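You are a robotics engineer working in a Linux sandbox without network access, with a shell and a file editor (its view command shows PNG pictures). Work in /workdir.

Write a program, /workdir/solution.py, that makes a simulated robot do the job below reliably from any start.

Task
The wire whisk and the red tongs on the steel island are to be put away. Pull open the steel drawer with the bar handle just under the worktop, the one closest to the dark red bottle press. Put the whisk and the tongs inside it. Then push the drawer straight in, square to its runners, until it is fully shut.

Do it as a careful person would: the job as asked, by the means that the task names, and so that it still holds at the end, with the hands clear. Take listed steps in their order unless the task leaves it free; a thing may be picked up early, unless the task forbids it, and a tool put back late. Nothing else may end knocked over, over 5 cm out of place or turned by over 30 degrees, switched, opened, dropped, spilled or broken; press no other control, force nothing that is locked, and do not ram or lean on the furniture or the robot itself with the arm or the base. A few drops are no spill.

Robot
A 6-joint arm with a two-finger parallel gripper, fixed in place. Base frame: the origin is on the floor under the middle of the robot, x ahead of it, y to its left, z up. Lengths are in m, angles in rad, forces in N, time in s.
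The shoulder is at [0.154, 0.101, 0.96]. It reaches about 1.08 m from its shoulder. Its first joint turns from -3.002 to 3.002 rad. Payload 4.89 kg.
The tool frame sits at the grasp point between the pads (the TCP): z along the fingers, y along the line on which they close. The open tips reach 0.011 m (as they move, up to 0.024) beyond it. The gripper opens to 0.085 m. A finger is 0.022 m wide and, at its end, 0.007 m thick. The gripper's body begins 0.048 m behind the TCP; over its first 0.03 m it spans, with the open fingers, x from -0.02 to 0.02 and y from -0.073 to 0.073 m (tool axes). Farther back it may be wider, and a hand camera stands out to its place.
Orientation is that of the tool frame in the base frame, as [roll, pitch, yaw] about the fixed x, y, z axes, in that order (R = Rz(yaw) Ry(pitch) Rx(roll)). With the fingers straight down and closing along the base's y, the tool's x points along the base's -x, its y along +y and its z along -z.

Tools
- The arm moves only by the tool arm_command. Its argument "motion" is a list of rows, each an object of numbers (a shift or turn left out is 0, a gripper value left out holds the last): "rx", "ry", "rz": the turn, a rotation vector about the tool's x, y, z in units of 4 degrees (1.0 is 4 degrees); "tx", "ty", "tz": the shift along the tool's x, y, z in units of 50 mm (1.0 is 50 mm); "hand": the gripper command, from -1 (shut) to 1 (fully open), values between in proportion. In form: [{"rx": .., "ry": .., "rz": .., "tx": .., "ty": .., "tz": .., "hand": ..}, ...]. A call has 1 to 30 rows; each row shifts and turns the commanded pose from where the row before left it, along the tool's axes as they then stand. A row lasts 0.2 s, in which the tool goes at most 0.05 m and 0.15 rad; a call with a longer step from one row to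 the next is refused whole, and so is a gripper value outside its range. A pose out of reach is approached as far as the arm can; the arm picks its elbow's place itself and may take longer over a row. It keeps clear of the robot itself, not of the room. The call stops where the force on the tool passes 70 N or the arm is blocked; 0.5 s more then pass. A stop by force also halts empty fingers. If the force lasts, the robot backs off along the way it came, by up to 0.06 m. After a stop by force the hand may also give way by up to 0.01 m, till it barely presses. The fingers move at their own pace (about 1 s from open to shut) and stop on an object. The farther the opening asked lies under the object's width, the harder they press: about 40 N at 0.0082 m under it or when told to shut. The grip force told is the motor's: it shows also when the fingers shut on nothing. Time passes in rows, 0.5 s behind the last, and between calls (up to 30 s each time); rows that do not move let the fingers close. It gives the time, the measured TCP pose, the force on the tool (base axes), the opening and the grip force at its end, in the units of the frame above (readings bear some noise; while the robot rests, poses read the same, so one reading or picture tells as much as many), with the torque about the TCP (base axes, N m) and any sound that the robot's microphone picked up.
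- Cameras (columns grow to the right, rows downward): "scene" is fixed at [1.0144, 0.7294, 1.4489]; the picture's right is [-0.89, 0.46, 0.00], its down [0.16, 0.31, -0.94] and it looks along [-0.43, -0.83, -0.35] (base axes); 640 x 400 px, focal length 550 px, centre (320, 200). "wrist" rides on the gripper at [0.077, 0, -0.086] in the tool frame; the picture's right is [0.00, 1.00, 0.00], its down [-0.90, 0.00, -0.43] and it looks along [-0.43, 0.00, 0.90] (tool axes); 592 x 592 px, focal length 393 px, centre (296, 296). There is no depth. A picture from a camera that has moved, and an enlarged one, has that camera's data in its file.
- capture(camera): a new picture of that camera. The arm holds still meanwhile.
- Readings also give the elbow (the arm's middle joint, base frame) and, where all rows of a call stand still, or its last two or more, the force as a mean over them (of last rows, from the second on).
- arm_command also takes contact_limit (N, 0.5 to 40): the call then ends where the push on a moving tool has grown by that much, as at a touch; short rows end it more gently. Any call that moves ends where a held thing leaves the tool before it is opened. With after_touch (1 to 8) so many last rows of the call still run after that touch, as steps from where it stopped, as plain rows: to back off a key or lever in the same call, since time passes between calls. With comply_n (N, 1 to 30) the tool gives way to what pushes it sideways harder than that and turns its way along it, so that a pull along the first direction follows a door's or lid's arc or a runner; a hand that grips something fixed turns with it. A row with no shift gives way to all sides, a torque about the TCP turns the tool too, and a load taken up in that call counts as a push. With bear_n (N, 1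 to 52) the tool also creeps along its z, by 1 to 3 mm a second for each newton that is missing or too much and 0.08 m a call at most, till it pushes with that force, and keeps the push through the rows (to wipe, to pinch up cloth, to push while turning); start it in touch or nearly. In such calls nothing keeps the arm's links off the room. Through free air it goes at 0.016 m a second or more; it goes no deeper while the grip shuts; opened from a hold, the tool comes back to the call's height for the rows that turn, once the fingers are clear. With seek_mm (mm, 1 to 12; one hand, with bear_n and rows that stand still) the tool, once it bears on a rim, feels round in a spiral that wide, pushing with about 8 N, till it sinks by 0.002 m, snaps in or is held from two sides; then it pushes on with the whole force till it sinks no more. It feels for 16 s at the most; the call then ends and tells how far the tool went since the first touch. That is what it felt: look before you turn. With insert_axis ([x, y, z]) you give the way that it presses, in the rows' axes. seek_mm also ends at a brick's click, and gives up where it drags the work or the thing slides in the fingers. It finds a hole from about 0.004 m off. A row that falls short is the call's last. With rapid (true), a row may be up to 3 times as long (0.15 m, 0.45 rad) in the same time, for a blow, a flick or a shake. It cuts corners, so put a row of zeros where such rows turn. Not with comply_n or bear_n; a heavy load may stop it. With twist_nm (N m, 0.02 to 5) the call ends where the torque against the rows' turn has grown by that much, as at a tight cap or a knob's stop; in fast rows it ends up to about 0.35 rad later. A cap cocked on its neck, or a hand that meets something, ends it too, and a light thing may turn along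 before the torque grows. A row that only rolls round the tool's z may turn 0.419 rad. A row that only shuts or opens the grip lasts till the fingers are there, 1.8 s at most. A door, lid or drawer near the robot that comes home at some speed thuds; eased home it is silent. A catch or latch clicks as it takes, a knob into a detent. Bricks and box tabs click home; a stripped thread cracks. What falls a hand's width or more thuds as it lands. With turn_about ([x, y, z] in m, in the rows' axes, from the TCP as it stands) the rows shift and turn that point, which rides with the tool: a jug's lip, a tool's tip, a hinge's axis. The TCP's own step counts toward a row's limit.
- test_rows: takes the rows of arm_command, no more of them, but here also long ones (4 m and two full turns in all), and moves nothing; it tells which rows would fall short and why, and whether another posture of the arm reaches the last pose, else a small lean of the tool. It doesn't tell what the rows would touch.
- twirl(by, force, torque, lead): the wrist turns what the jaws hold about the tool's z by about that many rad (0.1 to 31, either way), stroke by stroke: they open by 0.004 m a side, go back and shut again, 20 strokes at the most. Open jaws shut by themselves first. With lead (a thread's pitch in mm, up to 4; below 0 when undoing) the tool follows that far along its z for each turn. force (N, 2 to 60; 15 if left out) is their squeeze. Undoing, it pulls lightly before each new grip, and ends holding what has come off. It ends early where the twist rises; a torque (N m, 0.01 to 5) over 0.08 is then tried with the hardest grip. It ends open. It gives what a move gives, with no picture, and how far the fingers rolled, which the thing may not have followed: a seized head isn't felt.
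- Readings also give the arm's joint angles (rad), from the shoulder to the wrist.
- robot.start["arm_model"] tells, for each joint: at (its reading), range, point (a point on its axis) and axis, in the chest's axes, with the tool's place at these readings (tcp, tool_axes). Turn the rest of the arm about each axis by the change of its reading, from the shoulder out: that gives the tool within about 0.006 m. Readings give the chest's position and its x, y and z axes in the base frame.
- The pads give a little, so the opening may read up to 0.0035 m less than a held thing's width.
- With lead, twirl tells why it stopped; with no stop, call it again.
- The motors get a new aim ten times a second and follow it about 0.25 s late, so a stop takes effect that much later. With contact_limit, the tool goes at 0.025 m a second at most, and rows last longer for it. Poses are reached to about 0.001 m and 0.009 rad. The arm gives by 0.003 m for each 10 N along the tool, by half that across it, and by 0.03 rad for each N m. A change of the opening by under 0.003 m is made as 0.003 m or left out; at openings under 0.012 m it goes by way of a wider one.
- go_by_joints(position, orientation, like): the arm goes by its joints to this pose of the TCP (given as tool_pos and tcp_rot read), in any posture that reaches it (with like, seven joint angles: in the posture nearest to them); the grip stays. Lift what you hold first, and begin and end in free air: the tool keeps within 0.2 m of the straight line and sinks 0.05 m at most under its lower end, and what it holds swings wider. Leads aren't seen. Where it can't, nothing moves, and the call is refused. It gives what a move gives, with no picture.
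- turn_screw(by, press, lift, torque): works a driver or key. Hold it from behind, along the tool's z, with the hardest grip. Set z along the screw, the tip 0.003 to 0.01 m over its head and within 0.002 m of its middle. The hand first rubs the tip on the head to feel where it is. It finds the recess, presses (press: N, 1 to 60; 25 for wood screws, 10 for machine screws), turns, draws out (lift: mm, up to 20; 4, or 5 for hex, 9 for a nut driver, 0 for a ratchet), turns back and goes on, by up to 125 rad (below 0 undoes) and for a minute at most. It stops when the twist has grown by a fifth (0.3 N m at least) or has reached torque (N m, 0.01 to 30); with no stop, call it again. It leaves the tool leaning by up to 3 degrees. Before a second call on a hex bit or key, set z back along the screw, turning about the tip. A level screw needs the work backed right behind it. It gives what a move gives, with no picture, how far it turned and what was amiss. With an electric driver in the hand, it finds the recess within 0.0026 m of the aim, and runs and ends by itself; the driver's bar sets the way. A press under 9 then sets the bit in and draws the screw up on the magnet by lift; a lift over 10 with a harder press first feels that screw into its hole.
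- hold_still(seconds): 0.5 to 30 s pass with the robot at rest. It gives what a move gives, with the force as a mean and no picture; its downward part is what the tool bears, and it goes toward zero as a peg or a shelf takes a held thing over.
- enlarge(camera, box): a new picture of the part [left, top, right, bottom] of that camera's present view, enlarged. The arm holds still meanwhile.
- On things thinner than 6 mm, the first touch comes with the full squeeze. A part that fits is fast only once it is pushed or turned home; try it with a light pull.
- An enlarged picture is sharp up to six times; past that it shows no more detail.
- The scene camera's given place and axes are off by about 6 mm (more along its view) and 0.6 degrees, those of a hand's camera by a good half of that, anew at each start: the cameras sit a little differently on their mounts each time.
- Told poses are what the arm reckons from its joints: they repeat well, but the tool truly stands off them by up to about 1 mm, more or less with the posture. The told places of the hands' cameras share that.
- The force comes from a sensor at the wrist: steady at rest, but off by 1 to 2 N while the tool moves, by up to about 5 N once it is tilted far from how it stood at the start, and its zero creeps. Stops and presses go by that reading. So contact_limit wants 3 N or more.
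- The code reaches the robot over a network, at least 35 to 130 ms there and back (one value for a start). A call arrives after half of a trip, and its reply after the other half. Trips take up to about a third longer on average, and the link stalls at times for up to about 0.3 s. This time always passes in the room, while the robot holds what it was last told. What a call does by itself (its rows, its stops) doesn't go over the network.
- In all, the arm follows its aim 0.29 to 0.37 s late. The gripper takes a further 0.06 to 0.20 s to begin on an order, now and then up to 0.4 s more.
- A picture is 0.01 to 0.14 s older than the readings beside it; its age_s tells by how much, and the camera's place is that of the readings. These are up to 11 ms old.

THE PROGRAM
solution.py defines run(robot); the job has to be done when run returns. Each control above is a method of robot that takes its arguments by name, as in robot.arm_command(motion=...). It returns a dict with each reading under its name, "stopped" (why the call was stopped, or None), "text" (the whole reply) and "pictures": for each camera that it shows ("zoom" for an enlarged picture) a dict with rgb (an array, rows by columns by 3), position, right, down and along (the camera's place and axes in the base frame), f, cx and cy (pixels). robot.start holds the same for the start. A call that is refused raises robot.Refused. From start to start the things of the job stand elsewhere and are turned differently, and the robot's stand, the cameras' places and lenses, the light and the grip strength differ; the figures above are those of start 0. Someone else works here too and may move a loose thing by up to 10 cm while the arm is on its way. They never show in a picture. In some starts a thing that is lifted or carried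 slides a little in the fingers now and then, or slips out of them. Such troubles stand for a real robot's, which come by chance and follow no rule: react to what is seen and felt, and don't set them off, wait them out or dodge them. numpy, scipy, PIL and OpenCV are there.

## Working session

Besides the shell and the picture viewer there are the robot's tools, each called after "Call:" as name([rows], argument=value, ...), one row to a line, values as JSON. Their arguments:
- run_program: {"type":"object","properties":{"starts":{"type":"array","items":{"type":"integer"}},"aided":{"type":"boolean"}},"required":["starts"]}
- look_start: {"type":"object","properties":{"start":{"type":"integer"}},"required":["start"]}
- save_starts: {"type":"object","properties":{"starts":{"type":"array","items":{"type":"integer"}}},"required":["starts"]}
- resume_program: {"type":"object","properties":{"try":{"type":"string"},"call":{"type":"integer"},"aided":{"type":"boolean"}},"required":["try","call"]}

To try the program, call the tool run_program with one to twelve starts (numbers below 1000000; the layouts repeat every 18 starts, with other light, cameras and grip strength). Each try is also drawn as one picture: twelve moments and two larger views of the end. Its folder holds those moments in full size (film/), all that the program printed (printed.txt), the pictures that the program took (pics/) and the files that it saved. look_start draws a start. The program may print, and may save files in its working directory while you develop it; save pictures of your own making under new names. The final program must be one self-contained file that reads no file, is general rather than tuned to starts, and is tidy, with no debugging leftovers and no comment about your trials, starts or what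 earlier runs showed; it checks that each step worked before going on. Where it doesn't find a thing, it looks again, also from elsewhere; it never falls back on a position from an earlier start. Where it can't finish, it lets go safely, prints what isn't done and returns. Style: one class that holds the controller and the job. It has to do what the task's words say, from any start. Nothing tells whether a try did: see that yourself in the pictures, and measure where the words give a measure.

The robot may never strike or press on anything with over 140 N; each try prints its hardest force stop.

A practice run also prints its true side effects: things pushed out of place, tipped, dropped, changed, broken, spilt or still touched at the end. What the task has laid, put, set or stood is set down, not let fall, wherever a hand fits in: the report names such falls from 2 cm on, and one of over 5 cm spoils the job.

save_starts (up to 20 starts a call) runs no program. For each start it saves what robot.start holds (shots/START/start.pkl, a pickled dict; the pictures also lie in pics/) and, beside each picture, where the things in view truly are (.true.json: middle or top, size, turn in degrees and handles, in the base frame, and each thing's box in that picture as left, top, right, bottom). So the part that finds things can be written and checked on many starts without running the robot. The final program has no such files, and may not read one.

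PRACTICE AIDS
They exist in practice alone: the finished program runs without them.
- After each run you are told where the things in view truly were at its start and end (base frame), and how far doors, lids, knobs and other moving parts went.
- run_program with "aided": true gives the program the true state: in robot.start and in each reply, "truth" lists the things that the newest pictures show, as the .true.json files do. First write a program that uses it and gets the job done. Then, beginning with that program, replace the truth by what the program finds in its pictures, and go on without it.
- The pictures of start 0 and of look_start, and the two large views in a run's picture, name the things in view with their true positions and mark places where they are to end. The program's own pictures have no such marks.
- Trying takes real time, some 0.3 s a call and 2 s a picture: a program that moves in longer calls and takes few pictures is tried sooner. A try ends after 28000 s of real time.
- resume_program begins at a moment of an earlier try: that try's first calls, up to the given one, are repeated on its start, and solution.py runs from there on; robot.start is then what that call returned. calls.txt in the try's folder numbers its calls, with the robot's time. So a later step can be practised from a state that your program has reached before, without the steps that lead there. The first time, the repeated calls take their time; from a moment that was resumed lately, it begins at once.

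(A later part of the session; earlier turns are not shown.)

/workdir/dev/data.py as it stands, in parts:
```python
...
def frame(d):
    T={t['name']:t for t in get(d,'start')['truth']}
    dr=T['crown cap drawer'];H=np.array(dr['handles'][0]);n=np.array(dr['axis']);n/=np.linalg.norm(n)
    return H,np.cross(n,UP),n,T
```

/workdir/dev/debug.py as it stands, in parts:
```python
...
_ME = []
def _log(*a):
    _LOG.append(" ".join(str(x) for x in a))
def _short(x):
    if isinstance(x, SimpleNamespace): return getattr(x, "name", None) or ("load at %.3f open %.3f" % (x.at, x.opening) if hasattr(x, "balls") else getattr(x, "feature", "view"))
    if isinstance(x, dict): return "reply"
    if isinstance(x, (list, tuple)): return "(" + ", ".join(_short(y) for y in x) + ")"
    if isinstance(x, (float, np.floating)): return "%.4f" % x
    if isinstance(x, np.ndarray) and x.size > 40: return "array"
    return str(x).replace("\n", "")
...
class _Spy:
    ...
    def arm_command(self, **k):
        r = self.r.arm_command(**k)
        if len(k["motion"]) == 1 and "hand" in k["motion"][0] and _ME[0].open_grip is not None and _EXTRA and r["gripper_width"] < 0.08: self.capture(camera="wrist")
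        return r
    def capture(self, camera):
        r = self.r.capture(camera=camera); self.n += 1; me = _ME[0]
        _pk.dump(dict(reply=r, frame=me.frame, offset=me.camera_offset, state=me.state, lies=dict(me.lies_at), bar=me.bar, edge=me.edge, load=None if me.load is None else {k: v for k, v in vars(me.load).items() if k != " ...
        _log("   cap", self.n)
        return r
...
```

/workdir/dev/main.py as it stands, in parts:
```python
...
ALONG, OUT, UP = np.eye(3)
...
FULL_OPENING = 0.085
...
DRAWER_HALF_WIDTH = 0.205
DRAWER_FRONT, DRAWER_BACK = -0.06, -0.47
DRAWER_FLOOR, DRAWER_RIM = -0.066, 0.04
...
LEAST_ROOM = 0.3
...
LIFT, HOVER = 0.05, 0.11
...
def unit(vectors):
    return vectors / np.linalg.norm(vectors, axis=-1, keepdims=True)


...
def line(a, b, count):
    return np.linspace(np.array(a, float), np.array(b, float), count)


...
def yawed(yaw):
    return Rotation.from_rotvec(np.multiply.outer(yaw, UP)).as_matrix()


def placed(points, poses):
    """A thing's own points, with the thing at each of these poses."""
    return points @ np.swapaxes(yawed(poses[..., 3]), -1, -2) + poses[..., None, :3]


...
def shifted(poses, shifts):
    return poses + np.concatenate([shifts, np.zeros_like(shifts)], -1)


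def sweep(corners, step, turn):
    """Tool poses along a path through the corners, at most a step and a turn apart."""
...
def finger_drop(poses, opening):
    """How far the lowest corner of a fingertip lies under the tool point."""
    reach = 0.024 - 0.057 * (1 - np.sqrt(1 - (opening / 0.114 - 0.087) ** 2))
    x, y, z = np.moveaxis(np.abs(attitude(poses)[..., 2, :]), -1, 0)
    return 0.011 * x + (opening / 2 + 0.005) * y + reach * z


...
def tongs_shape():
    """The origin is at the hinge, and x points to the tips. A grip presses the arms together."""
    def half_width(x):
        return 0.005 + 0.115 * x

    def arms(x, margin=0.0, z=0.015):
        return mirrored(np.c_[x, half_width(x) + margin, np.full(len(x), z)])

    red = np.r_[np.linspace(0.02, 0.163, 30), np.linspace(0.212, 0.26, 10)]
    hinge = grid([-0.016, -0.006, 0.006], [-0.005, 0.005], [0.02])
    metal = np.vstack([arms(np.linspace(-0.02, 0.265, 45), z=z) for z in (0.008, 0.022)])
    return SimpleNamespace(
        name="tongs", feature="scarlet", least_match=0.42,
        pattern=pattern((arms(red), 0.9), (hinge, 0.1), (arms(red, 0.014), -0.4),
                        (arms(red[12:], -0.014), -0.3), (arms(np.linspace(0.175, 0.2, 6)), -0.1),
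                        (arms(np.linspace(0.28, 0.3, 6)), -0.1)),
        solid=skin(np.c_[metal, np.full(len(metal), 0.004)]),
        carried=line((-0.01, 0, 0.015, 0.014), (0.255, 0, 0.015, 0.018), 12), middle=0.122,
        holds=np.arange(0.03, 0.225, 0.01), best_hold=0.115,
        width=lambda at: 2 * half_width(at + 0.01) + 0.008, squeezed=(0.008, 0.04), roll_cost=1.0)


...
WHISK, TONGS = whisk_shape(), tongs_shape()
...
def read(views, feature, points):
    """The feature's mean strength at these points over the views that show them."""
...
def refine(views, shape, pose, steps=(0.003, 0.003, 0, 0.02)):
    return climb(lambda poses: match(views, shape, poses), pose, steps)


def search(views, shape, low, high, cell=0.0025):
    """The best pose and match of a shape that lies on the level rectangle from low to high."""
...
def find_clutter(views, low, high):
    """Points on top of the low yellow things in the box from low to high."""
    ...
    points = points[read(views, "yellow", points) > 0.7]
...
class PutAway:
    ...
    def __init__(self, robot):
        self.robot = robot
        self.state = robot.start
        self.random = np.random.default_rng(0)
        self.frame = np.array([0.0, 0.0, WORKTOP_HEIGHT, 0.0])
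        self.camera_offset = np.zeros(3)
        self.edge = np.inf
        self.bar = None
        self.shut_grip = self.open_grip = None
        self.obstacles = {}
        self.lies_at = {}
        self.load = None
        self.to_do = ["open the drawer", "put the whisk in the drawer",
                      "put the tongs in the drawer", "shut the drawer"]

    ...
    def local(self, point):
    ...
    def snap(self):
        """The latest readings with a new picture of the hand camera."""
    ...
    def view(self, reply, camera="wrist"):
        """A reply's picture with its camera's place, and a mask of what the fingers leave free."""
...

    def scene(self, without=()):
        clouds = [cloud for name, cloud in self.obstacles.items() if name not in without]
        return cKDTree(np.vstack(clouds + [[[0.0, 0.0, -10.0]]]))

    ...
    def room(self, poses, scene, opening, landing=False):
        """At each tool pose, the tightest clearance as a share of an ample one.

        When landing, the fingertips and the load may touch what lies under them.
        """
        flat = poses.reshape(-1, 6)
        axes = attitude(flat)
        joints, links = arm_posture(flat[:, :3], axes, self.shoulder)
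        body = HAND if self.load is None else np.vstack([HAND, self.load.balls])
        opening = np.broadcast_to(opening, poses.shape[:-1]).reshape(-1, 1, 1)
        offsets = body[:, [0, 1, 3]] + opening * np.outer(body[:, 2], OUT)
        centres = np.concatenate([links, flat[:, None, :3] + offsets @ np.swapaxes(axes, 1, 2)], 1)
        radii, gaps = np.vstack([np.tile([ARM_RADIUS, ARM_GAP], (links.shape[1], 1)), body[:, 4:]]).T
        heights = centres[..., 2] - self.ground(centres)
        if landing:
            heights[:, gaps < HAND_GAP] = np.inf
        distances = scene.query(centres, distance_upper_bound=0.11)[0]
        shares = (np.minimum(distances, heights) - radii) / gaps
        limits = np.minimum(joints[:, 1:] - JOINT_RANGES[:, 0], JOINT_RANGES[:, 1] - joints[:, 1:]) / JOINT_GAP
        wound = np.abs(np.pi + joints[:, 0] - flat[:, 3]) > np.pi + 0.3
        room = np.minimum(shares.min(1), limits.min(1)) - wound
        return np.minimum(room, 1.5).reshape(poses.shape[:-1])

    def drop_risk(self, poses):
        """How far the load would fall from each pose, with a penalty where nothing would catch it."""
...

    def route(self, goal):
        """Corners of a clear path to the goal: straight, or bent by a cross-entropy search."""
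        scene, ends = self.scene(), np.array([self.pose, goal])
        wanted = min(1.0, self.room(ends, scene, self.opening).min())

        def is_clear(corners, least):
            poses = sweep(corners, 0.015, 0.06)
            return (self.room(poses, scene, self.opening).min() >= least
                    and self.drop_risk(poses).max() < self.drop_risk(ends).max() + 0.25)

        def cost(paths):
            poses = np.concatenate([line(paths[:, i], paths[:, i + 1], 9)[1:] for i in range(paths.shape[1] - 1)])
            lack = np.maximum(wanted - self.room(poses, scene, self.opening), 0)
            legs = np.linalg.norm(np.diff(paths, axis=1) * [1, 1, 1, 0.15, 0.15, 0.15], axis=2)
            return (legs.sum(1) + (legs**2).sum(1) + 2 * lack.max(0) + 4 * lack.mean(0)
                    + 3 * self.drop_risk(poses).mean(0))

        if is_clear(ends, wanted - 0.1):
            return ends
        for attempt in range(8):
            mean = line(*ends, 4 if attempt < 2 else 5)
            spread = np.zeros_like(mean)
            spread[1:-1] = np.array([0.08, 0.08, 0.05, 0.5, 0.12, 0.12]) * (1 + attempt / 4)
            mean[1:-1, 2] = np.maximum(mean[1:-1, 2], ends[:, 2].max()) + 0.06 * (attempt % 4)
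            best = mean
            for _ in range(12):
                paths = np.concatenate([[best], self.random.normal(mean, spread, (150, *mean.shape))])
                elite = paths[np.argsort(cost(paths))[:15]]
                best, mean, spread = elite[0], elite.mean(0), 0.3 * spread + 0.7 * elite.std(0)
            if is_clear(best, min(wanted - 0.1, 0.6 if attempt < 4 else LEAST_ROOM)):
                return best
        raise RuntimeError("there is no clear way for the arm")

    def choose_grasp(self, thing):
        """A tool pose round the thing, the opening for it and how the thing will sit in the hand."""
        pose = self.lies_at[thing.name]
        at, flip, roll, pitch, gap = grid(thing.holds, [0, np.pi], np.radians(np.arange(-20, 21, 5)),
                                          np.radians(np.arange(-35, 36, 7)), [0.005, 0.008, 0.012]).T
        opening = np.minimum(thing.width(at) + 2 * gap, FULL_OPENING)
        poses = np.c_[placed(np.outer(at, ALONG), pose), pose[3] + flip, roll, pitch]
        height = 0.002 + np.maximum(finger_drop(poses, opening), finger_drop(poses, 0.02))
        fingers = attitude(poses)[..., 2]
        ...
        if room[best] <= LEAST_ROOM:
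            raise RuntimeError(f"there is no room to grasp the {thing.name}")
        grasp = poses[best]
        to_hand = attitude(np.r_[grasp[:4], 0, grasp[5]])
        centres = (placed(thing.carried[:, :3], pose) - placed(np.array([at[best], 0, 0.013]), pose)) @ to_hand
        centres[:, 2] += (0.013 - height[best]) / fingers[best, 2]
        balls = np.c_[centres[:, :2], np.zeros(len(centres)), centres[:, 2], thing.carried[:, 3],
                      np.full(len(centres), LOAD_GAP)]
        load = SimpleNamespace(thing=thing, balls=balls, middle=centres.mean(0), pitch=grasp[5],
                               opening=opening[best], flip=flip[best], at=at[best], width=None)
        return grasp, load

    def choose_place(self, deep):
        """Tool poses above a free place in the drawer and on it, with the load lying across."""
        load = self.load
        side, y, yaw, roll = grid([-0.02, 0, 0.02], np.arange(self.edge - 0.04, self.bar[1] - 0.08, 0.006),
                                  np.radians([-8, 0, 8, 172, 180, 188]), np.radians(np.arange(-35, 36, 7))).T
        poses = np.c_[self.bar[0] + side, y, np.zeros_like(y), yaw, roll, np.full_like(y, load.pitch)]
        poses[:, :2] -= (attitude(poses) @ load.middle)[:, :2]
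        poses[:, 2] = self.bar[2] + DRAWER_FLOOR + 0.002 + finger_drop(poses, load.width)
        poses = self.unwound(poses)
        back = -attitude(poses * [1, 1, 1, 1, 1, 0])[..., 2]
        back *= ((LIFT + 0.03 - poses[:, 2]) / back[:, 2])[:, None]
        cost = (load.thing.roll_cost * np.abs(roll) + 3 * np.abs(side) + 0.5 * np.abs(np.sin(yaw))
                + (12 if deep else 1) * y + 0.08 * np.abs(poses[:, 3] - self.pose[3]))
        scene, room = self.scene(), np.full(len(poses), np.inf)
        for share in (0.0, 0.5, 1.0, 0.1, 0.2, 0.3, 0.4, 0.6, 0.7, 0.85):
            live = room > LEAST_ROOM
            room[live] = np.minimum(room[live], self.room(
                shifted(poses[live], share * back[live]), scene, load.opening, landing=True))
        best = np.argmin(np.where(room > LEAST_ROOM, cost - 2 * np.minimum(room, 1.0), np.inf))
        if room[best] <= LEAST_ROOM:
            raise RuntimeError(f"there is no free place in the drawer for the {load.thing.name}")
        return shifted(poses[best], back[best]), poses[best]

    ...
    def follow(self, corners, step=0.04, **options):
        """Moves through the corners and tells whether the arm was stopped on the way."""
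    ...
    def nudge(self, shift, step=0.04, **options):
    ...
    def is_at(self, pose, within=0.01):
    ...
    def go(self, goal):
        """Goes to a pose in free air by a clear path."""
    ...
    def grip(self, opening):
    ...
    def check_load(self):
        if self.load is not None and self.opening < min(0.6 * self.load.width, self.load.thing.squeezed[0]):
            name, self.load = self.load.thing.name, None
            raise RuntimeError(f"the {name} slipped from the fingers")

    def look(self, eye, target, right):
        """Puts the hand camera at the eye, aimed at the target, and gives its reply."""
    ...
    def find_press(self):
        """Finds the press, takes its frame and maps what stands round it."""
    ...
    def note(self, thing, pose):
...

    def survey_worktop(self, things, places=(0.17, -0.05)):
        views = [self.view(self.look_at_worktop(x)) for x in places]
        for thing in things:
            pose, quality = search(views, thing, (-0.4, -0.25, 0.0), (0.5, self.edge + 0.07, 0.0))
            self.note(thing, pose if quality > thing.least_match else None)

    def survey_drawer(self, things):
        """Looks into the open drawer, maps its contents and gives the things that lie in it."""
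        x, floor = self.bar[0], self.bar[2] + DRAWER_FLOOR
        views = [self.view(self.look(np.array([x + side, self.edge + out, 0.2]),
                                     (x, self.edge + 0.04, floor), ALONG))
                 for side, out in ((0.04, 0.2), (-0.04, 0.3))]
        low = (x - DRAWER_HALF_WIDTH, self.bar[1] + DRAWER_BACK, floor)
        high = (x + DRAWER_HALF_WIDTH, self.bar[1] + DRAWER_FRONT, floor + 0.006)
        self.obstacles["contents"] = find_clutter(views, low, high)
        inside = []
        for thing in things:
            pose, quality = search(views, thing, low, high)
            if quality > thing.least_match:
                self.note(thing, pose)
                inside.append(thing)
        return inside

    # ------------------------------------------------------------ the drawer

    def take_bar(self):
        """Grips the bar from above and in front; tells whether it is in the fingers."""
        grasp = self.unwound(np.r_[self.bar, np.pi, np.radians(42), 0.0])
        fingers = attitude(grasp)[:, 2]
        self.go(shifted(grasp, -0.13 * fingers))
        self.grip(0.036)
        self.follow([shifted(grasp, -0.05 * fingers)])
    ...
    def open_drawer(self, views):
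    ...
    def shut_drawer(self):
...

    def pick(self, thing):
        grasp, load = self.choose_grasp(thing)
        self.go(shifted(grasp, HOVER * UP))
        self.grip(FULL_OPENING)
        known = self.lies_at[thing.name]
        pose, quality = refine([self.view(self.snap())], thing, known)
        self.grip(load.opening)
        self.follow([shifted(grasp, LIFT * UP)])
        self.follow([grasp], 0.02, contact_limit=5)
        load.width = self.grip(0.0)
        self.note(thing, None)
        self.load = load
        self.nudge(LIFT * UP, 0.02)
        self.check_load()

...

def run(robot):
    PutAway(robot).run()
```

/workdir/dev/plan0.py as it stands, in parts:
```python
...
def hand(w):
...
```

```bash
cd /workdir && python3 - <<'EOF'
s=open('dev/main.py').read()
def rep(a,b,n=1):
    global s
    assert s.count(a)==n,(a,s.count(a))
    s=s.replace(a,b)
rep('return cKDTree(np.vstack(clouds + [[[0.0, 0.0, -10.0]]]))','return cKDTree(np.vstack(clouds + [[[0.0, 0.0, -10.0]]]), balanced_tree=False, compact_nodes=False)')
rep('''    def scene(self, without=()):
        clouds = [cloud for name, cloud in self.obstacles.items() if name not in without]
''','''    def scene(self):
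        clouds = list(self.obstacles.values())
''')
rep('distance_upper_bound=0.11)[0]','eps=0.05, distance_upper_bound=0.1)[0]')
a=s.index('    def route(self, goal):'); b=s.index('    def choose_grasp')
s=s[:a]+'''    def route(self, goal):
        """Corners of a clear path to the goal: straight, or bent by a cross-entropy search."""
        scene, ends = self.scene(), np.array([self.pose, goal])
        room_at_ends = self.room(ends, scene, self.opening)

        def size(moves):
            return np.linalg.norm(moves * [1, 1, 1, 0.15, 0.15, 0.15], axis=-1)

        def lack(poses, wanted):
            """How much room is missing. Near a tight end of the path less is asked for."""
            near_ends = (room_at_ends - 0.1 + 4 * size(poses[..., None, :] - ends)).min(-1)
            return np.maximum(np.minimum(wanted, near_ends) - self.room(poses, scene, self.opening), 0)

        def is_clear(corners, wanted):
            poses = sweep(corners, 0.015, 0.06)
            return not lack(poses, wanted).any() and self.drop_risk(poses).max() < 0.35

        def cost(paths):
            poses = np.concatenate([line(paths[:, i], paths[:, i + 1], 9)[1:] for i in range(paths.shape[1] - 1)])
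            missing, legs = lack(poses, 1.1), size(np.diff(paths, axis=1))
            return ((legs + legs**2).sum(1) + 2 * missing.max(0) + 4 * missing.mean(0)
                    + 3 * self.drop_risk(poses).mean(0))

        if is_clear(ends, 0.8):
            return ends
        for attempt in range(12):
            mean = line(*ends, 4 if attempt < 2 else 5)
            spread = np.zeros_like(mean)
            spread[1:-1] = np.array([0.06, 0.06, 0.04, 0.4, 0.1, 0.1]) * (1 + attempt / 6)
            mean[1:-1, 2] = np.maximum(mean[1:-1, 2], ends[:, 2].max()) + 0.07 * (attempt % 4)
            best = mean
            for _ in range(10):
                paths = np.concatenate([[best], self.random.normal(mean, spread, (120, *mean.shape))])
                elite = paths[np.argsort(cost(paths))[:12]]
                best, mean, spread = elite[0], elite.mean(0), 0.3 * spread + 0.7 * elite.std(0)
            if is_clear(best, 0.7 if attempt < 5 else LEAST_ROOM):
                return best
        raise RuntimeError("there is no clear way for the arm")

'''+s[b:]
a=s.index('    def pick(self, thing):'); b=s.index('def run(robot):')
s=s[:a]+'''    def locate(self, things):
        """Finds the first of these things, and notes the others that lie on the worktop."""
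        thing = things[0]
        self.survey_worktop(things, (0.17, -0.05))
        if thing.name not in self.lies_at:
            self.survey_drawer(thing)
        if thing.name not in self.lies_at:
            self.survey_worktop(things, (-0.15, 0.07, 0.28))
        if thing.name not in self.lies_at:
            raise RuntimeError(f"the {thing.name} cannot be seen")

    def confirm(self, thing):
        """Checks from close by that the thing still lies where it was seen."""
        known = self.lies_at[thing.name]
        pose, quality = refine([self.view(self.snap())], thing, known)
        ends = np.outer(thing.holds[[0, -1]], ALONG)
        along, across, _ = np.abs((placed(ends, pose) - placed(ends, known)) @ yawed(known[3])).max(0)
        if quality < 0.65 * thing.least_match or along > 0.025 or across > 0.009:
            raise RuntimeError(f"the {thing.name} has moved")

    def pick(self, thing):
        load = self.choose_grasp(thing)
        self.go(load.hover)
        self.grip(FULL_OPENING)
        self.confirm(thing)
        self.grip(load.opening)
        self.way_out = load.hover
        self.follow([shifted(load.grasp, LIFT * UP)])
        self.follow([load.grasp], 0.02, contact_limit=5)
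        if not self.is_at(load.grasp, 0.006):
            raise RuntimeError(f"the fingers met something beside the {thing.name}")
        load.width = self.grip(0.0)
        if not thing.squeezed[0] < load.width < thing.squeezed[1]:
            self.grip(load.opening)
            raise RuntimeError(f"the fingers missed the {thing.name}")
        self.note(thing, None)
        self.load = load
        self.nudge(LIFT * UP, 0.02)
        self.check_load()
        self.way_out = None

    def lower(self, above, place):
        """Takes the load from above down to its place, and tells whether it rests there."""
        back = above[:3] - place[:3]
        self.way_out = above
        self.follow([shifted(place, min(0.14, back[2] / 2) * back / back[2])], 0.03)
        self.check_load()
        self.follow([shifted(place, -0.012 * unit(back))], 0.02, contact_limit=6)
        self.check_load()
        return self.pose[2] - place[2] < 0.015

    def release(self):
        load, pose = self.load, self.pose
        self.nudge((0.001 + max(finger_drop(pose, load.opening) - finger_drop(pose, load.width), 0)) * UP)
        self.load = None
        self.grip(load.opening)

    def withdraw(self):
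        """Takes the hand back out by the way that it went in."""
        if self.way_out is not None:
            self.follow([self.way_out], 0.03)
            self.way_out = None

    def put_down(self, deep):
        thing = self.load.thing
        above, place = self.choose_place(deep)
        self.go(above)
        if not self.lower(above, place):
            raise RuntimeError(f"the {thing.name} did not go down into the drawer")
        self.release()
        self.withdraw()
        self.survey_drawer(thing)
        if thing.name not in self.lies_at:
            raise RuntimeError(f"the {thing.name} cannot be seen in the drawer")

    def let_go(self):
        """Frees the hand. What it still holds is laid back where it was taken from."""
        self.withdraw()
        if self.load is not None:
            try:
                above = shifted(self.load.grasp, LIFT * UP)
                self.go(above)
                self.lower(above, self.load.grasp)
            except RuntimeError:
                self.way_out = self.pose
                if self.load is not None:
                    self.nudge(-0.4 * UP, 0.02, contact_limit=6)
            if self.load is not None:
                self.release()
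            self.withdraw()

    def fill_drawer(self):
        left = [WHISK, TONGS]
        self.survey_drawer()
        for _ in range(12):
            thing = left[0]
            try:
                self.locate(left)
                self.pick(thing)
                self.put_down(deep=len(left) > 1)
            except RuntimeError as trouble:
                print(f"Trying again: {trouble}.")
                self.let_go()
                continue
            left.remove(thing)
            self.to_do.remove(f"put the {thing.name} in the drawer")
            if not left:
                return
        raise RuntimeError("too many tries went wrong")

    def run(self):
        try:
            self.open_drawer(self.find_press())
            self.to_do.remove("open the drawer")
            self.fill_drawer()
            self.shut_drawer()
            print("Done: the whisk and the tongs are in the drawer, and it is shut.")
        except (RuntimeError, self.robot.Refused) as trouble:
            self.let_go()
            print(f"Stopped because {trouble}. Not done: {', '.join(self.to_do)}.")


'''+s[b:]
rep("        self.load = None\n        self.to_do","        self.load = None\n        self.way_out = None\n        self.to_do")
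rep('''        load = SimpleNamespace(thing=thing, balls=balls, middle=centres.mean(0), pitch=grasp[5],
                               opening=opening[best], flip=flip[best], at=at[best], width=None)
        return grasp, load
''','''        return SimpleNamespace(thing=thing, grasp=grasp, hover=shifted(grasp, HOVER * UP), at=at[best],
                               opening=opening[best], width=None, balls=balls, middle=centres.mean(0))
''')
rep("np.full_like(y, load.pitch)","np.full_like(y, load.grasp[5])")
rep("def survey_worktop(self, things, places=(0.17, -0.05)):","def survey_worktop(self, things, places):")
a=s.index('    def survey_drawer('); b=s.index('    # ------------------------------------------------------------ the drawer')
s=s[:a]+'''    def survey_drawer(self, thing=None):
        """Looks into the open drawer, maps what it holds and searches it for the thing."""
        x, floor = self.bar[0], self.bar[2] + DRAWER_FLOOR
        views = [self.view(self.look(np.array([x + side, self.edge + out, 0.2]),
                                     (x, self.edge + 0.04, floor), ALONG))
                 for side, out in ((-0.04, 0.3), (0.04, 0.2))]
        low = (x - DRAWER_HALF_WIDTH, self.bar[1] + DRAWER_BACK, floor)
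        high = (x + DRAWER_HALF_WIDTH, self.bar[1] + DRAWER_FRONT, floor + 0.006)
        self.obstacles["contents"] = find_clutter(views, low, high)
        if thing is not None:
            pose, quality = search(views, thing, low, high)
            self.note(thing, pose if quality > thing.least_match else None)

'''+s[b:]
rep("squeezed=(0.008, 0.04)","squeezed=(0.009, 0.018)")
rep("if self.load is not None and self.opening < min(0.6 * self.load.width, self.load.thing.squeezed[0]):","if self.load is not None and self.opening < 0.5 * self.load.width:")
open('dev/main.py','w').write(s)
d=open('dev/debug.py').read()
d=d.replace('''"load at %.3f open %.3f" % (x.at, x.opening)''','''"%s at %.3f open %.3f room %.2f" % (x.grasp, x.at, x.opening, _ME[0].room(x.grasp, _ME[0].scene(), x.opening, True))''')
d=d.replace('''        r = self.r.arm_command(**k)
''','''        r = self.r.arm_command(**k)
        if r["stopped"] and "as much as was asked" not in r["stopped"]: _log("   STOP", r["stopped"], r["joint angles"])
        if "heard" in r["text"]: _log("   HEARD", [l for l in r["text"].split("\\n") if "heard" in l])
''')
d=d.replace('''_LOG.append(" ".join(str(x) for x in a))''','''_LOG.append(" ".join(str(x) for x in a))''').replace('''        _log("   cap", self.n)''','''        _log("   cap", self.n, "".join(" TRUE %s %s %s t%s" % (t["name"], me.local(t["centre"]), round((np.radians(t["yaw"]) - me.frame[3]) % 6.2832, 2), t["tilt"]) for t in r.get("truth", []) if t["name"] in ("whisk", "tongs")))''')
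open('dev/debug.py','w').write(d)
EOF
cat dev/main.py dev/debug.py > solution.py; python3 -c "import solution"
```

```text
(no output)
```

Call:
run_program(starts=[0,1,7,9,15], aided=true)

```text
start 0: the program ran to its end; ended at 173 s after 77 calls; force stops 0; side effects: none; picture: runs/011_start0/film.png
truly, at the start (base frame, m): crown cap drawer middle [0.55, -0.648, 0.736], slid to 0.0 (shut 0.0, open 0.32); whisk middle [0.6, -0.65, 0.927], turned 90.0 degrees; tongs middle [0.523, -0.604, 0.912], turned -92.0 degrees
truly, at the end (base frame, m): crown cap drawer middle [0.55, -0.648, 0.736], slid to -0.0 (shut 0.0, open 0.32); island drawer3 top [0.55, -0.735, 0.699], turned -180.0 degrees; tongs middle [0.576, -0.709, 0.714], turned -1.0 degrees; sugar cane length middle [0.685, -0.659, 0.912], turned -176.0 degrees; sugar cane length middle [0.735, -0.66, 0.912], turned -178.0 degrees; sugar cane length middle [0.785, -0.66, 0.912], turned -180.0 degrees
truly, parts that move: crown cap drawer slides from 0 (shut) to 320 (open) mm: 0 at the start, 0 to 320 on the way, -0 at the end; capper lever turns from 100 (shut) to -4 (open) degrees: 100 at the start, 100 to 100 on the way, 100 at the end
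Done: the whisk and the tongs are in the drawer, and it is shut.

start 1: the program ran to its end; ended at 173 s after 77 calls; force stops 0; side effects: none; picture: runs/011_start1/film.png
truly, at the start (base frame, m): crown cap drawer middle [0.777, -0.07, 0.736], slid to 0.0 (shut 0.0, open 0.32); whisk middle [0.793, -0.027, 0.927], turned -38.0 degrees; tongs middle [0.757, -0.127, 0.915], turned 135.0 degrees
truly, at the end (base frame, m): crown cap drawer middle [0.777, -0.07, 0.736], slid to 0.0 (shut 0.0, open 0.32); island drawer3 top [0.838, -0.131, 0.699], turned -135.0 degrees; tongs middle [0.84, -0.148, 0.714], turned -134.0 degrees; sugar cane length middle [0.88, 0.018, 0.912], turned -131.0 degrees; sugar cane length middle [0.916, 0.053, 0.912], turned -133.0 degrees; sugar cane length middle [0.951, 0.088, 0.912], turned -135.0 degrees; crown cap middle [0.488, -0.247, 0.902], turned 135.0 degrees
truly, parts that move: crown cap drawer slides from 0 (shut) to 320 (open) mm: 0 at the start, 0 to 320 on the way, 0 at the end; capper lever turns from 100 (shut) to -4 (open) degrees: 100 at the start, 100 to 100 on the way, 100 at the end
Done: the whisk and the tongs are in the drawer, and it is shut.

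start 7: the program ran to its end; ended at 200 s after 89 calls; force stops 0; side effects: none; picture: runs/011_start7/film.png
truly, at the start (base frame, m): crown cap drawer middle [0.741, -0.105, 0.736], slid to 0.0 (shut 0.0, open 0.32); whisk middle [0.778, -0.071, 0.927], turned 135.0 degrees; tongs middle [0.582, -0.155, 0.917], turned -139.0 degrees; glass juice bottle middle [0.53, -0.361, 1.01], turned -135.0 degrees; capper lever middle [0.704, -0.28, 1.298], turned to 100.0 degrees (shut 100.0, open -4.0); glass juice bottle middle [0.46, -0.431, 1.01], turned -135.0 degrees; crown cap middle [0.453, -0.283, 0.902], turned 135.0 degrees; crown cap middle [0.403, -0.332, 0.902], turned 135.0 degrees; funnel middle [0.707, -0.566, 0.962], turned -135.0 degrees
truly, at the end (base frame, m): crown cap drawer middle [0.741, -0.105, 0.736], slid to 0.0 (shut 0.0, open 0.32); island drawer3 top [0.803, -0.166, 0.699], turned -135.0 degrees; tongs middle [0.786, -0.184, 0.714], turned -134.0 degrees; sugar cane length middle [0.845, -0.017, 0.912], turned -131.0 degrees; sugar cane length middle [0.88, 0.018, 0.912], turned -133.0 degrees; sugar cane length middle [0.916, 0.053, 0.912], turned -135.0 degrees; crown cap middle [0.453, -0.283, 0.902], turned 135.0 degrees; crown cap middle [0.403, -0.332, 0.902], turned 135.0 degrees
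truly, parts that move: crown cap drawer slides from 0 (shut) to 320 (open) mm: 0 at the start, 0 to 320 on the way, 0 at the end; capper lever turns from 100 (shut) to -4 (open) degrees: 100 at the start, 100 to 100 on the way, 100 at the end; cane syrup pump slides from 0 (shut) to 13 (open) mm: -0 at the start, -0 to -0 on the way, -0 at the end
Trying again: the fingers met something beside the whisk.
Done: the whisk and the tongs are in the drawer, and it is shut.

start 9: the program ran to its end; ended at 342 s after 122 calls; force stops 0; side effects: juice bottle tipped; juice bottle was pushed out of place; picture: runs/011_start9/film.png
truly, at the start (base frame, m): crown cap drawer middle [0.777, 0.001, 0.736], slid to 0.0 (shut 0.0, open 0.32); whisk middle [0.813, 0.035, 0.927], turned 135.0 degrees; tongs middle [0.742, -0.182, 0.917], turned 45.0 degrees
truly, at the end (base frame, m): crown cap drawer middle [0.777, 0.001, 0.736], slid to 0.0 (shut 0.0, open 0.32); whisk middle [0.875, -0.096, 0.726], turned 43.0 degrees; tongs middle [0.829, -0.04, 0.714], turned 45.0 degrees; sugar cane length middle [0.88, 0.089, 0.912], turned -131.0 degrees; sugar cane length middle [0.916, 0.124, 0.912], turned -133.0 degrees; sugar cane length middle [0.951, 0.159, 0.912], turned -135.0 degrees; glass juice bottle middle [0.454, -0.194, 0.927], turned -119.0 degrees
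truly, parts that move: crown cap drawer slides from 0 (shut) to 320 (open) mm: 0 at the start, 0 to 320 on the way, 0 at the end; capper lever turns from 100 (shut) to -4 (open) degrees: 100 at the start, 100 to 100 on the way, 100 at the end
Trying again: there is no clear way for the arm.
Trying again: the tongs did not go down into the drawer.
Done: the whisk and the tongs are in the drawer, and it is shut.

start 15: the program ran to its end; ended at 170 s after 77 calls; force stops 0; side effects: none; picture: runs/011_start15/film.png
truly, at the start (base frame, m): crown cap drawer middle [0.599, 0.5, 0.736], slid to 0.0 (shut 0.0, open 0.32); whisk middle [0.609, 0.519, 0.927], turned -2.0 degrees; tongs middle [0.625, 0.445, 0.915], turned 180.0 degrees
truly, at the end (base frame, m): crown cap drawer middle [0.599, 0.5, 0.736], slid to 0.0 (shut 0.0, open 0.32); tongs middle [0.663, 0.504, 0.714], turned 98.0 degrees; sugar cane length middle [0.61, 0.635, 0.912], turned -86.0 degrees; sugar cane length middle [0.61, 0.685, 0.912], turned -88.0 degrees; sugar cane length middle [0.61, 0.735, 0.912], turned -90.0 degrees; crown cap middle [0.52, 0.17, 0.902], turned 180.0 degrees; crown cap middle [0.52, 0.1, 0.902], turned 180.0 degrees
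truly, parts that move: crown cap drawer slides from 0 (shut) to 320 (open) mm: 0 at the start, 0 to 320 on the way, 0 at the end; capper lever turns from 100 (shut) to -4 (open) degrees: 100 at the start, 100 to 100 on the way, 100 at the end
Done: the whisk and the tongs are in the drawer, and it is shut.
```

```bash
cd /workdir && sed -n '/open_drawer/,$p' runs/011_start9/log.txt | cut -c1-330; echo; sed -n '/open_drawer/,/put_down/p' runs/011_start7/log.txt | cut -c1-260
```

```text
45 open_drawer ((view, view, view)) -> None cpu 1.4
   cap 5  TRUE whisk [0.202 0.011 0.026] 1.57 t0 TRUE tongs [-0.003 -0.091  0.016] 6.28 t3
   cap 6  TRUE whisk [0.202 0.011 0.026] 1.57 t0 TRUE tongs [-0.003 -0.091  0.016] 6.28 t3
52 survey_drawer () -> None cpu 0.2
   cap 7  TRUE whisk [0.202 0.011 0.026] 1.57 t0 TRUE tongs [-0.003 -0.091  0.016] 6.28 t3
   cap 8  TRUE whisk [0.202 0.011 0.026] 1.57 t0 TRUE tongs [-0.003 -0.091  0.016] 6.28 t3
    search whisk 2 [ 0.204 -0.003  0.     1.572] 0.60
    search tongs 2 [-0.129 -0.103  0.    -0.021] 0.63
56 survey_worktop ((whisk, tongs), (0.1700, -0.0500)) -> None cpu 1.3
56 locate ((whisk, tongs)) -> None cpu 1.3
56 choose_grasp (whisk) -> [ 0.204 -0.02   0.028  4.714  0.    -0.489] at -0.025 open 0.044 room 1.22 cpu 0.6
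   cap 9  TRUE whisk [0.202 0.011 0.026] 1.57 t0 TRUE tongs [-0.003 -0.091  0.016] 6.28 t3
    refine whisk 1 [ 0.202 -0.003  0.     1.579] 0.54
65 confirm (whisk) -> None cpu 0.1
 70 follow {'contact_limit': 5} goal [ 0.204 -0.02   0.028  4.714  0.    -0.489] at [ 0.204 -0.02   0.027  4.709  0.006 -0.491] w 0.0445 F [-0.4, -0.2, 0.4]  
  grip 0.02 36.1
73 pick (whisk) -> None cpu 0.7
73 choose_place (True) -> ([ 0.123  0.343  0.08   3.142  0.489 -0.489], [ 0.123  0.208 -0.174  3.142  0.489 -0.489]) cpu 1.9
 88 follow {'contact_limit': 6} goal [ 0.123  0.202 -0.185  3.142  0.489 -0.489] at [ 0.124  0.209 -0.172  3.143  0.493 -0.482] w 0.02 F [0.6, 0.9, 0.7] stopped in row 8: the force on the tool changed by as much as was aske 
   cap 10  TRUE whisk [ 0.154  0.196 -0.175] 6.28 t0 TRUE tongs [-0.003 -0.091  0.016] 6.28 t3
   cap 11  TRUE whisk [ 0.154  0.196 -0.175] 6.28 t0 TRUE tongs [-0.003 -0.091  0.016] 6.28 t3
    search whisk 2 [ 0.133  0.192 -0.207  6.276] 0.53
99 survey_drawer (whisk) -> None cpu 0.6
99 put_down () -> None cpu 2.5
   cap 12  TRUE whisk [ 0.154  0.196 -0.175] 6.28 t0 TRUE tongs [-0.003 -0.091  0.016] 6.28 t3
   cap 13  TRUE whisk [ 0.154  0.196 -0.175] 6.28 t0 TRUE tongs [-0.003 -0.091  0.016] 6.28 t3
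    search tongs 2 [-0.129 -0.103  0.    -0.021] 0.66
104 survey_worktop ((tongs), (0.1700, -0.0500)) -> None cpu 1.1
104 locate ((tongs)) -> None cpu 1.1
104 choose_grasp (tongs) -> [-0.082 -0.109  0.03   3.12  -0.262  0.122] at 0.050 open 0.056 room 1.21 cpu 1.1
  route [[-0.054  0.131  0.323  1.574 -0.006  0.217] [-0.072  0.056  0.278  2.058 -0.085  0.196] [-0.087 -0.023  0.229  2.499 -0.172  0.193] [-0.082 -0.109  0.14   3.12  -0.262  0.122]] room 0.84 cpu 0.9
   cap 14  TRUE whisk [ 0.154  0.196 -0.175] 6.28 t0 TRUE tongs [-0.003 -0.091  0.016] 6.28 t3
    refine tongs 1 [-0.131 -0.105  0.    -0.001] 0.92
112 confirm (tongs) -> None cpu 0.1
 117 follow {'contact_limit': 5} goal [-0.082 -0.109  0.03   3.12  -0.262  0.122] at [-0.082 -0.108  0.03   3.121 -0.262  0.121] w 0.0564 F [-0.7, 0.5, -0.1]  
  grip 0.0143 35.9
120 pick (tongs) -> None cpu 2.1
120 choose_place (False) -> ([0.1   0.251 0.08  3.142 0.    0.122], [ 0.1    0.251 -0.179  3.142  0.     0.122]) cpu 1.1
route RAISED there is no clear way for the arm
put_down RAISED there is no clear way for the arm
 148 follow {'contact_limit': 6} goal [-0.082 -0.109  0.018  3.12  -0.262  0.122] at [-0.082 -0.109  0.03   3.122 -0.262  0.123] w 0.0143 F [-1.2, 0.2, 0.9] stopped in row 2: the force on the tool changed by as much as was aske 
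151 let_go () -> None cpu 0.1
  route [[-0.082 -0.109  0.081  3.121 -0.26   0.121] [-0.093 -0.016  0.264  2.522 -0.216  0.116] [ 0.029  0.07   0.301  1.933 -0.083  0.199] [ 0.166  0.131  0.323  1.573  0.     0.211]] room 1.09 cpu 0.8
   cap 15  TRUE whisk [ 0.154  0.196 -0.175] 6.28 t0 TRUE tongs [-0.003 -0.083  0.016] 0.1 t3
   cap 16  TRUE whisk [ 0.154  0.196 -0.175] 6.28 t0 TRUE tongs [-0.003 -0.083  0.016] 0.1 t3
    search tongs 2 [-0.132 -0.113  0.     0.104] 0.61
161 survey_worktop ((tongs), (0.1700, -0.0500)) -> None cpu 1.8
161 locate ((tongs)) -> None cpu 1.8
161 choose_grasp (tongs) -> [-0.074 -0.111  0.03   0.104  0.262 -0.122] at 0.060 open 0.058 room 1.27 cpu 1.0
  route [[-0.054  0.131  0.324  1.571 -0.004  0.21 ] [-0.115  0.029  0.315  1.054  0.11   0.053] [-0.159 -0.087  0.265  0.364  0.251 -0.09 ] [-0.074 -0.111  0.14   0.104  0.262 -0.122]] room 0.87 cpu 0.8
   cap 17  TRUE whisk [ 0.154  0.196 -0.175] 6.28 t0 TRUE tongs [-0.003 -0.083  0.016] 0.1 t3
    refine tongs 1 [-0.131 -0.109  0.     0.095] 0.72
169 confirm (tongs) -> None cpu 0.1
 174 follow {'contact_limit': 5} goal [-0.074 -0.111  0.03   0.104  0.262 -0.122] at [-0.075 -0.112  0.031  0.107  0.265 -0.126] w 0.058 F [-0.5, 0.5, 0.3]  
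  grip 0.0143 36.0
177 pick (tongs) -> None cpu 1.9
177 choose_place (False) -> ([ 0.09   0.251  0.08   0.     0.    -0.122], [ 0.09   0.251 -0.179  0.     0.    -0.122]) cpu 1.1
  route [[-0.075 -0.111  0.08   0.104  0.264 -0.123] [-0.354 -0.114  0.287 -0.372  0.119 -0.256] [-0.146  0.072  0.275  0.542  0.4   -0.013] [ 0.055  0.143  0.162 -0.112 -0.009 -0.106] [ 0.09   0.251  0.08   0.     0.    -0.122]] room 0.76 cpu 12.7
 203 follow {'contact_limit': 6} goal [ 0.09   0.251 -0.191  0.     0.    -0.122] at [ 0.09   0.251 -0.07  -0.002  0.    -0.126] w 0.014 F [-0.6, 0.2, -1.7] stopped in row 2: the force on the tool changed by as much as was aske 
put_down RAISED the tongs did not go down into the drawer
  route [[ 0.09   0.252  0.08   0.008  0.006 -0.12 ] [ 0.003  0.165  0.136 -0.166 -0.134 -0.022] [-0.233  0.065  0.274 -0.022  0.351 -0.105] [-0.289 -0.097  0.307 -0.37   0.038 -0.499] [-0.074 -0.111  0.08   0.104  0.262 -0.122]] room 0.75 cpu 18.6
 234 follow {'contact_limit': 6} goal [-0.074 -0.111  0.018  0.104  0.262 -0.122] at [-0.075 -0.11   0.028  0.105  0.262 -0.123] w 0.014 F [-0.2, 0.9, 1.6] stopped in row 2: the force on the tool changed by as much as was aske 
238 let_go () -> None cpu 18.7
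  route [[-0.074 -0.111  0.08   0.106  0.266 -0.123] [-0.162 -0.066  0.248 -0.037  0.258 -0.243] [-0.024  0.115  0.313  0.971  0.076  0.104] [ 0.166  0.131  0.323  1.573  0.     0.211]] room 1.14 cpu 0.8
   cap 18  TRUE whisk [ 0.154  0.196 -0.175] 6.28 t0 TRUE tongs [-0.005 -0.084  0.016] 0.13 t3
   cap 19  TRUE whisk [ 0.154  0.196 -0.175] 6.28 t0 TRUE tongs [-0.005 -0.084  0.016] 0.13 t3
    search tongs 2 [-0.132 -0.114  0.     0.126] 0.63
248 survey_worktop ((tongs), (0.1700, -0.0500)) -> None cpu 1.9
248 locate ((tongs)) -> None cpu 1.9
248 choose_grasp (tongs) -> [-0.074 -0.112  0.03   0.126  0.262 -0.122] at 0.060 open 0.058 room 1.28 cpu 1.0
  route [[-0.053  0.131  0.323  1.575 -0.004  0.213] [-0.112  0.023  0.291  1.001  0.11   0.055] [-0.145 -0.095  0.228  0.354  0.277 -0.162] [-0.074 -0.112  0.14   0.126  0.262 -0.122]] room 0.86 cpu 0.9
   cap 20  TRUE whisk [ 0.154  0.196 -0.175] 6.28 t0 TRUE tongs [-0.005 -0.084  0.016] 0.13 t3
    refine tongs 1 [-0.132 -0.115  0.     0.137] 0.72
255 confirm (tongs) -> None cpu 0.1
 260 follow {'contact_limit': 5} goal [-0.074 -0.112  0.03   0.126  0.262 -0.122] at [-0.074 -0.111  0.03   0.127  0.259 -0.119] w 0.058 F [-0.7, 0.9, -0.1]  
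  grip 0.0143 35.9
263 pick (tongs) -> None cpu 2.0
263 choose_place (False) -> ([ 0.09   0.251  0.08   0.     0.    -0.122], [ 0.09   0.251 -0.179  0.     0.    -0.122]) cpu 1.0
  route [[-0.074 -0.112  0.08   0.125  0.26  -0.119] [-0.269 -0.129  0.239 -0.237  0.106 -0.062] [-0.267 -0.025  0.317  0.099  0.028 -0.396] [-0.008  0.104  0.229  0.209  0.256  0.183] [ 0.09   0.251  0.08   0.     0.    -0.122]] room 0.69 cpu 19.1
 299 follow {'contact_limit': 6} goal [ 0.09   0.251 -0.191  0.     0.    -0.122] at [ 0.089  0.251 -0.171 -0.    -0.004 -0.122] w 0.0143 F [-0.8, -0.1, 1.0] stopped in row 8: the force on the tool changed by as much as was aske 
   cap 21  TRUE whisk [ 0.153  0.193 -0.175] 6.24 t0 TRUE tongs [ 0.161  0.265 -0.187] 6.28 t0
   cap 22  TRUE whisk [ 0.153  0.193 -0.175] 6.24 t0 TRUE tongs [ 0.161  0.265 -0.187] 6.28 t0
    search tongs 2 [ 0.031  0.252 -0.207  6.278] 0.84
310 survey_drawer (tongs) -> None cpu 0.7
310 put_down () -> None cpu 20.9
 320 follow {'contact_limit': 8} goal [ 0.155  0.511 -0.139  3.142  0.733  0.   ] at [ 0.154  0.511 -0.139  3.142  0.73   0.004] w 0.0359 F [-0.9, 0.5, -0.6]  
  grip 0.0117 36.0
321 take_bar () -> True cpu 0.0
 335 follow {'comply_n': 8, 'contact_limit': 20} goal [ 0.153  0.198 -0.137  3.14   0.732  0.003] at [ 0.153  0.201 -0.138  3.141  0.73   0.003] w 0.0117 F [-3.1, 3.8, 3.8]  
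 339 follow {'contact_limit': 10} goal [ 0.153  0.181 -0.138  3.141  0.73   0.003] at [ 0.153  0.19  -0.138  3.143  0.73   0.   ] w 0.0117 F [-1.8, 1.0, 1.3] stopped in row 17: the force on the tool changed by as much as was ask 
342 shut_drawer () -> None cpu 0.1
frame [ 0.679 -0.116  0.901  0.791]

42 open_drawer ((view, view, view)) -> None cpu 1.7
   cap 5  TRUE whisk [0.198 0.006 0.025] 1.56 t0 TRUE tongs [0.001 0.088 0.015] 3.06 t3
   cap 6  TRUE whisk [0.198 0.006 0.025] 1.56 t0 TRUE tongs [0.001 0.088 0.015] 3.06 t3
49 survey_drawer () -> None cpu 0.3
   cap 7  TRUE whisk [0.198 0.006 0.025] 1.56 t0 TRUE tongs [0.001 0.088 0.015] 3.06 t3
   cap 8  TRUE whisk [0.198 0.006 0.025] 1.56 t0 TRUE tongs [0.001 0.088 0.015] 3.06 t3
    search whisk 2 [ 0.202 -0.012  0.     1.598] 0.54
    search tongs 2 [0.133 0.094 0.    3.069] 0.90
54 survey_worktop ((whisk, tongs), (0.1700, -0.0500)) -> None cpu 1.4
54 locate ((whisk, tongs)) -> None cpu 1.4
54 choose_grasp (whisk) -> [ 0.203 -0.039  0.028  4.74   0.    -0.489] at -0.035 open 0.044 room 1.34 cpu 0.6
   cap 9  TRUE whisk [0.198 0.006 0.025] 1.56 t0 TRUE tongs [0.001 0.088 0.015] 3.06 t3
    refine whisk 1 [ 0.2   -0.007  0.     1.564] 0.52
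63 confirm (whisk) -> None cpu 0.1
 68 follow {'contact_limit': 5} goal [ 0.203 -0.039  0.028  4.74   0.    -0.489] at [ 0.203 -0.039  0.055  4.736 -0.001 -0.489] w 0.044 F [0.4, -0.2, 0.6] stopped in row 2: the force on the tool changed by as much as was aske 
pick RAISED the fingers met something beside the whisk
69 let_go () -> None cpu 0.0
   cap 10  TRUE whisk [ 0.172 -0.046  0.025] 1.57 t0 TRUE tongs [0.001 0.088 0.015] 3.06 t3
   cap 11  TRUE whisk [ 0.172 -0.046  0.025] 1.57 t0 TRUE tongs [0.001 0.088 0.015] 3.06 t3
    search whisk 2 [ 0.178 -0.069  0.     1.603] 0.60
    search tongs 2 [0.134 0.094 0.    3.068] 0.89
79 survey_worktop ((whisk, tongs), (0.1700, -0.0500)) -> None cpu 1.5
79 locate ((whisk, tongs)) -> None cpu 1.5
79 choose_grasp (whisk) -> [ 0.173 -0.084  0.032  4.744  0.262 -0.489] at -0.025 open 0.044 room 1.36 cpu 0.5
  route [[-0.051  0.13   0.321  1.569 -0.002  0.209] [ 0.029  0.074  0.277  2.552  0.099 -0.021] [ 0.104  0.008  0.211  3.601  0.17  -0.27 ] [ 0.173 -0.084  0.142  4.744  0.262 -0.489]] room 0.70 cpu 0.8
   cap 12  TRUE whisk [ 0.172 -0.046  0.025] 1.57 t0 TRUE tongs [0.001 0.088 0.015] 3.06 t3
    refine whisk 1 [ 0.174 -0.06   0.     1.593] 0.47
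89 confirm (whisk) -> None cpu 0.1
 95 follow {'contact_limit': 5} goal [ 0.173 -0.084  0.032  4.744  0.262 -0.489] at [ 0.172 -0.084  0.032  4.746  0.262 -0.488] w 0.0447 F [-0.3, 0.0, -0.6]  
  grip 0.0205 28.9
98 pick (whisk) -> None cpu 1.4
98 choose_place (True) -> ([ 0.127  0.343  0.08   3.142  0.489 -0.489], [ 0.127  0.21  -0.17   3.142  0.489 -0.489]) cpu 1.8
 112 follow {'contact_limit': 6} goal [ 0.127  0.204 -0.181  3.142  0.489 -0.489] at [ 0.127  0.209 -0.17   3.143  0.49  -0.487] w 0.0205 F [0.9, -0.2, -0.2] stopped in row 8: the force on the tool changed by as much as was aske 
   cap 13  TRUE whisk [ 0.164  0.196 -0.176] 6.27 t0 TRUE tongs [0.001 0.088 0.015] 3.06 t3
   cap 14  TRUE whisk [ 0.164  0.196 -0.176] 6.27 t0 TRUE tongs [0.001 0.088 0.015] 3.06 t3
    search whisk 2 [ 0.147  0.195 -0.202  6.297] 0.45
124 survey_drawer (whisk) -> None cpu 0.8
124 put_down () -> None cpu 2.7
```

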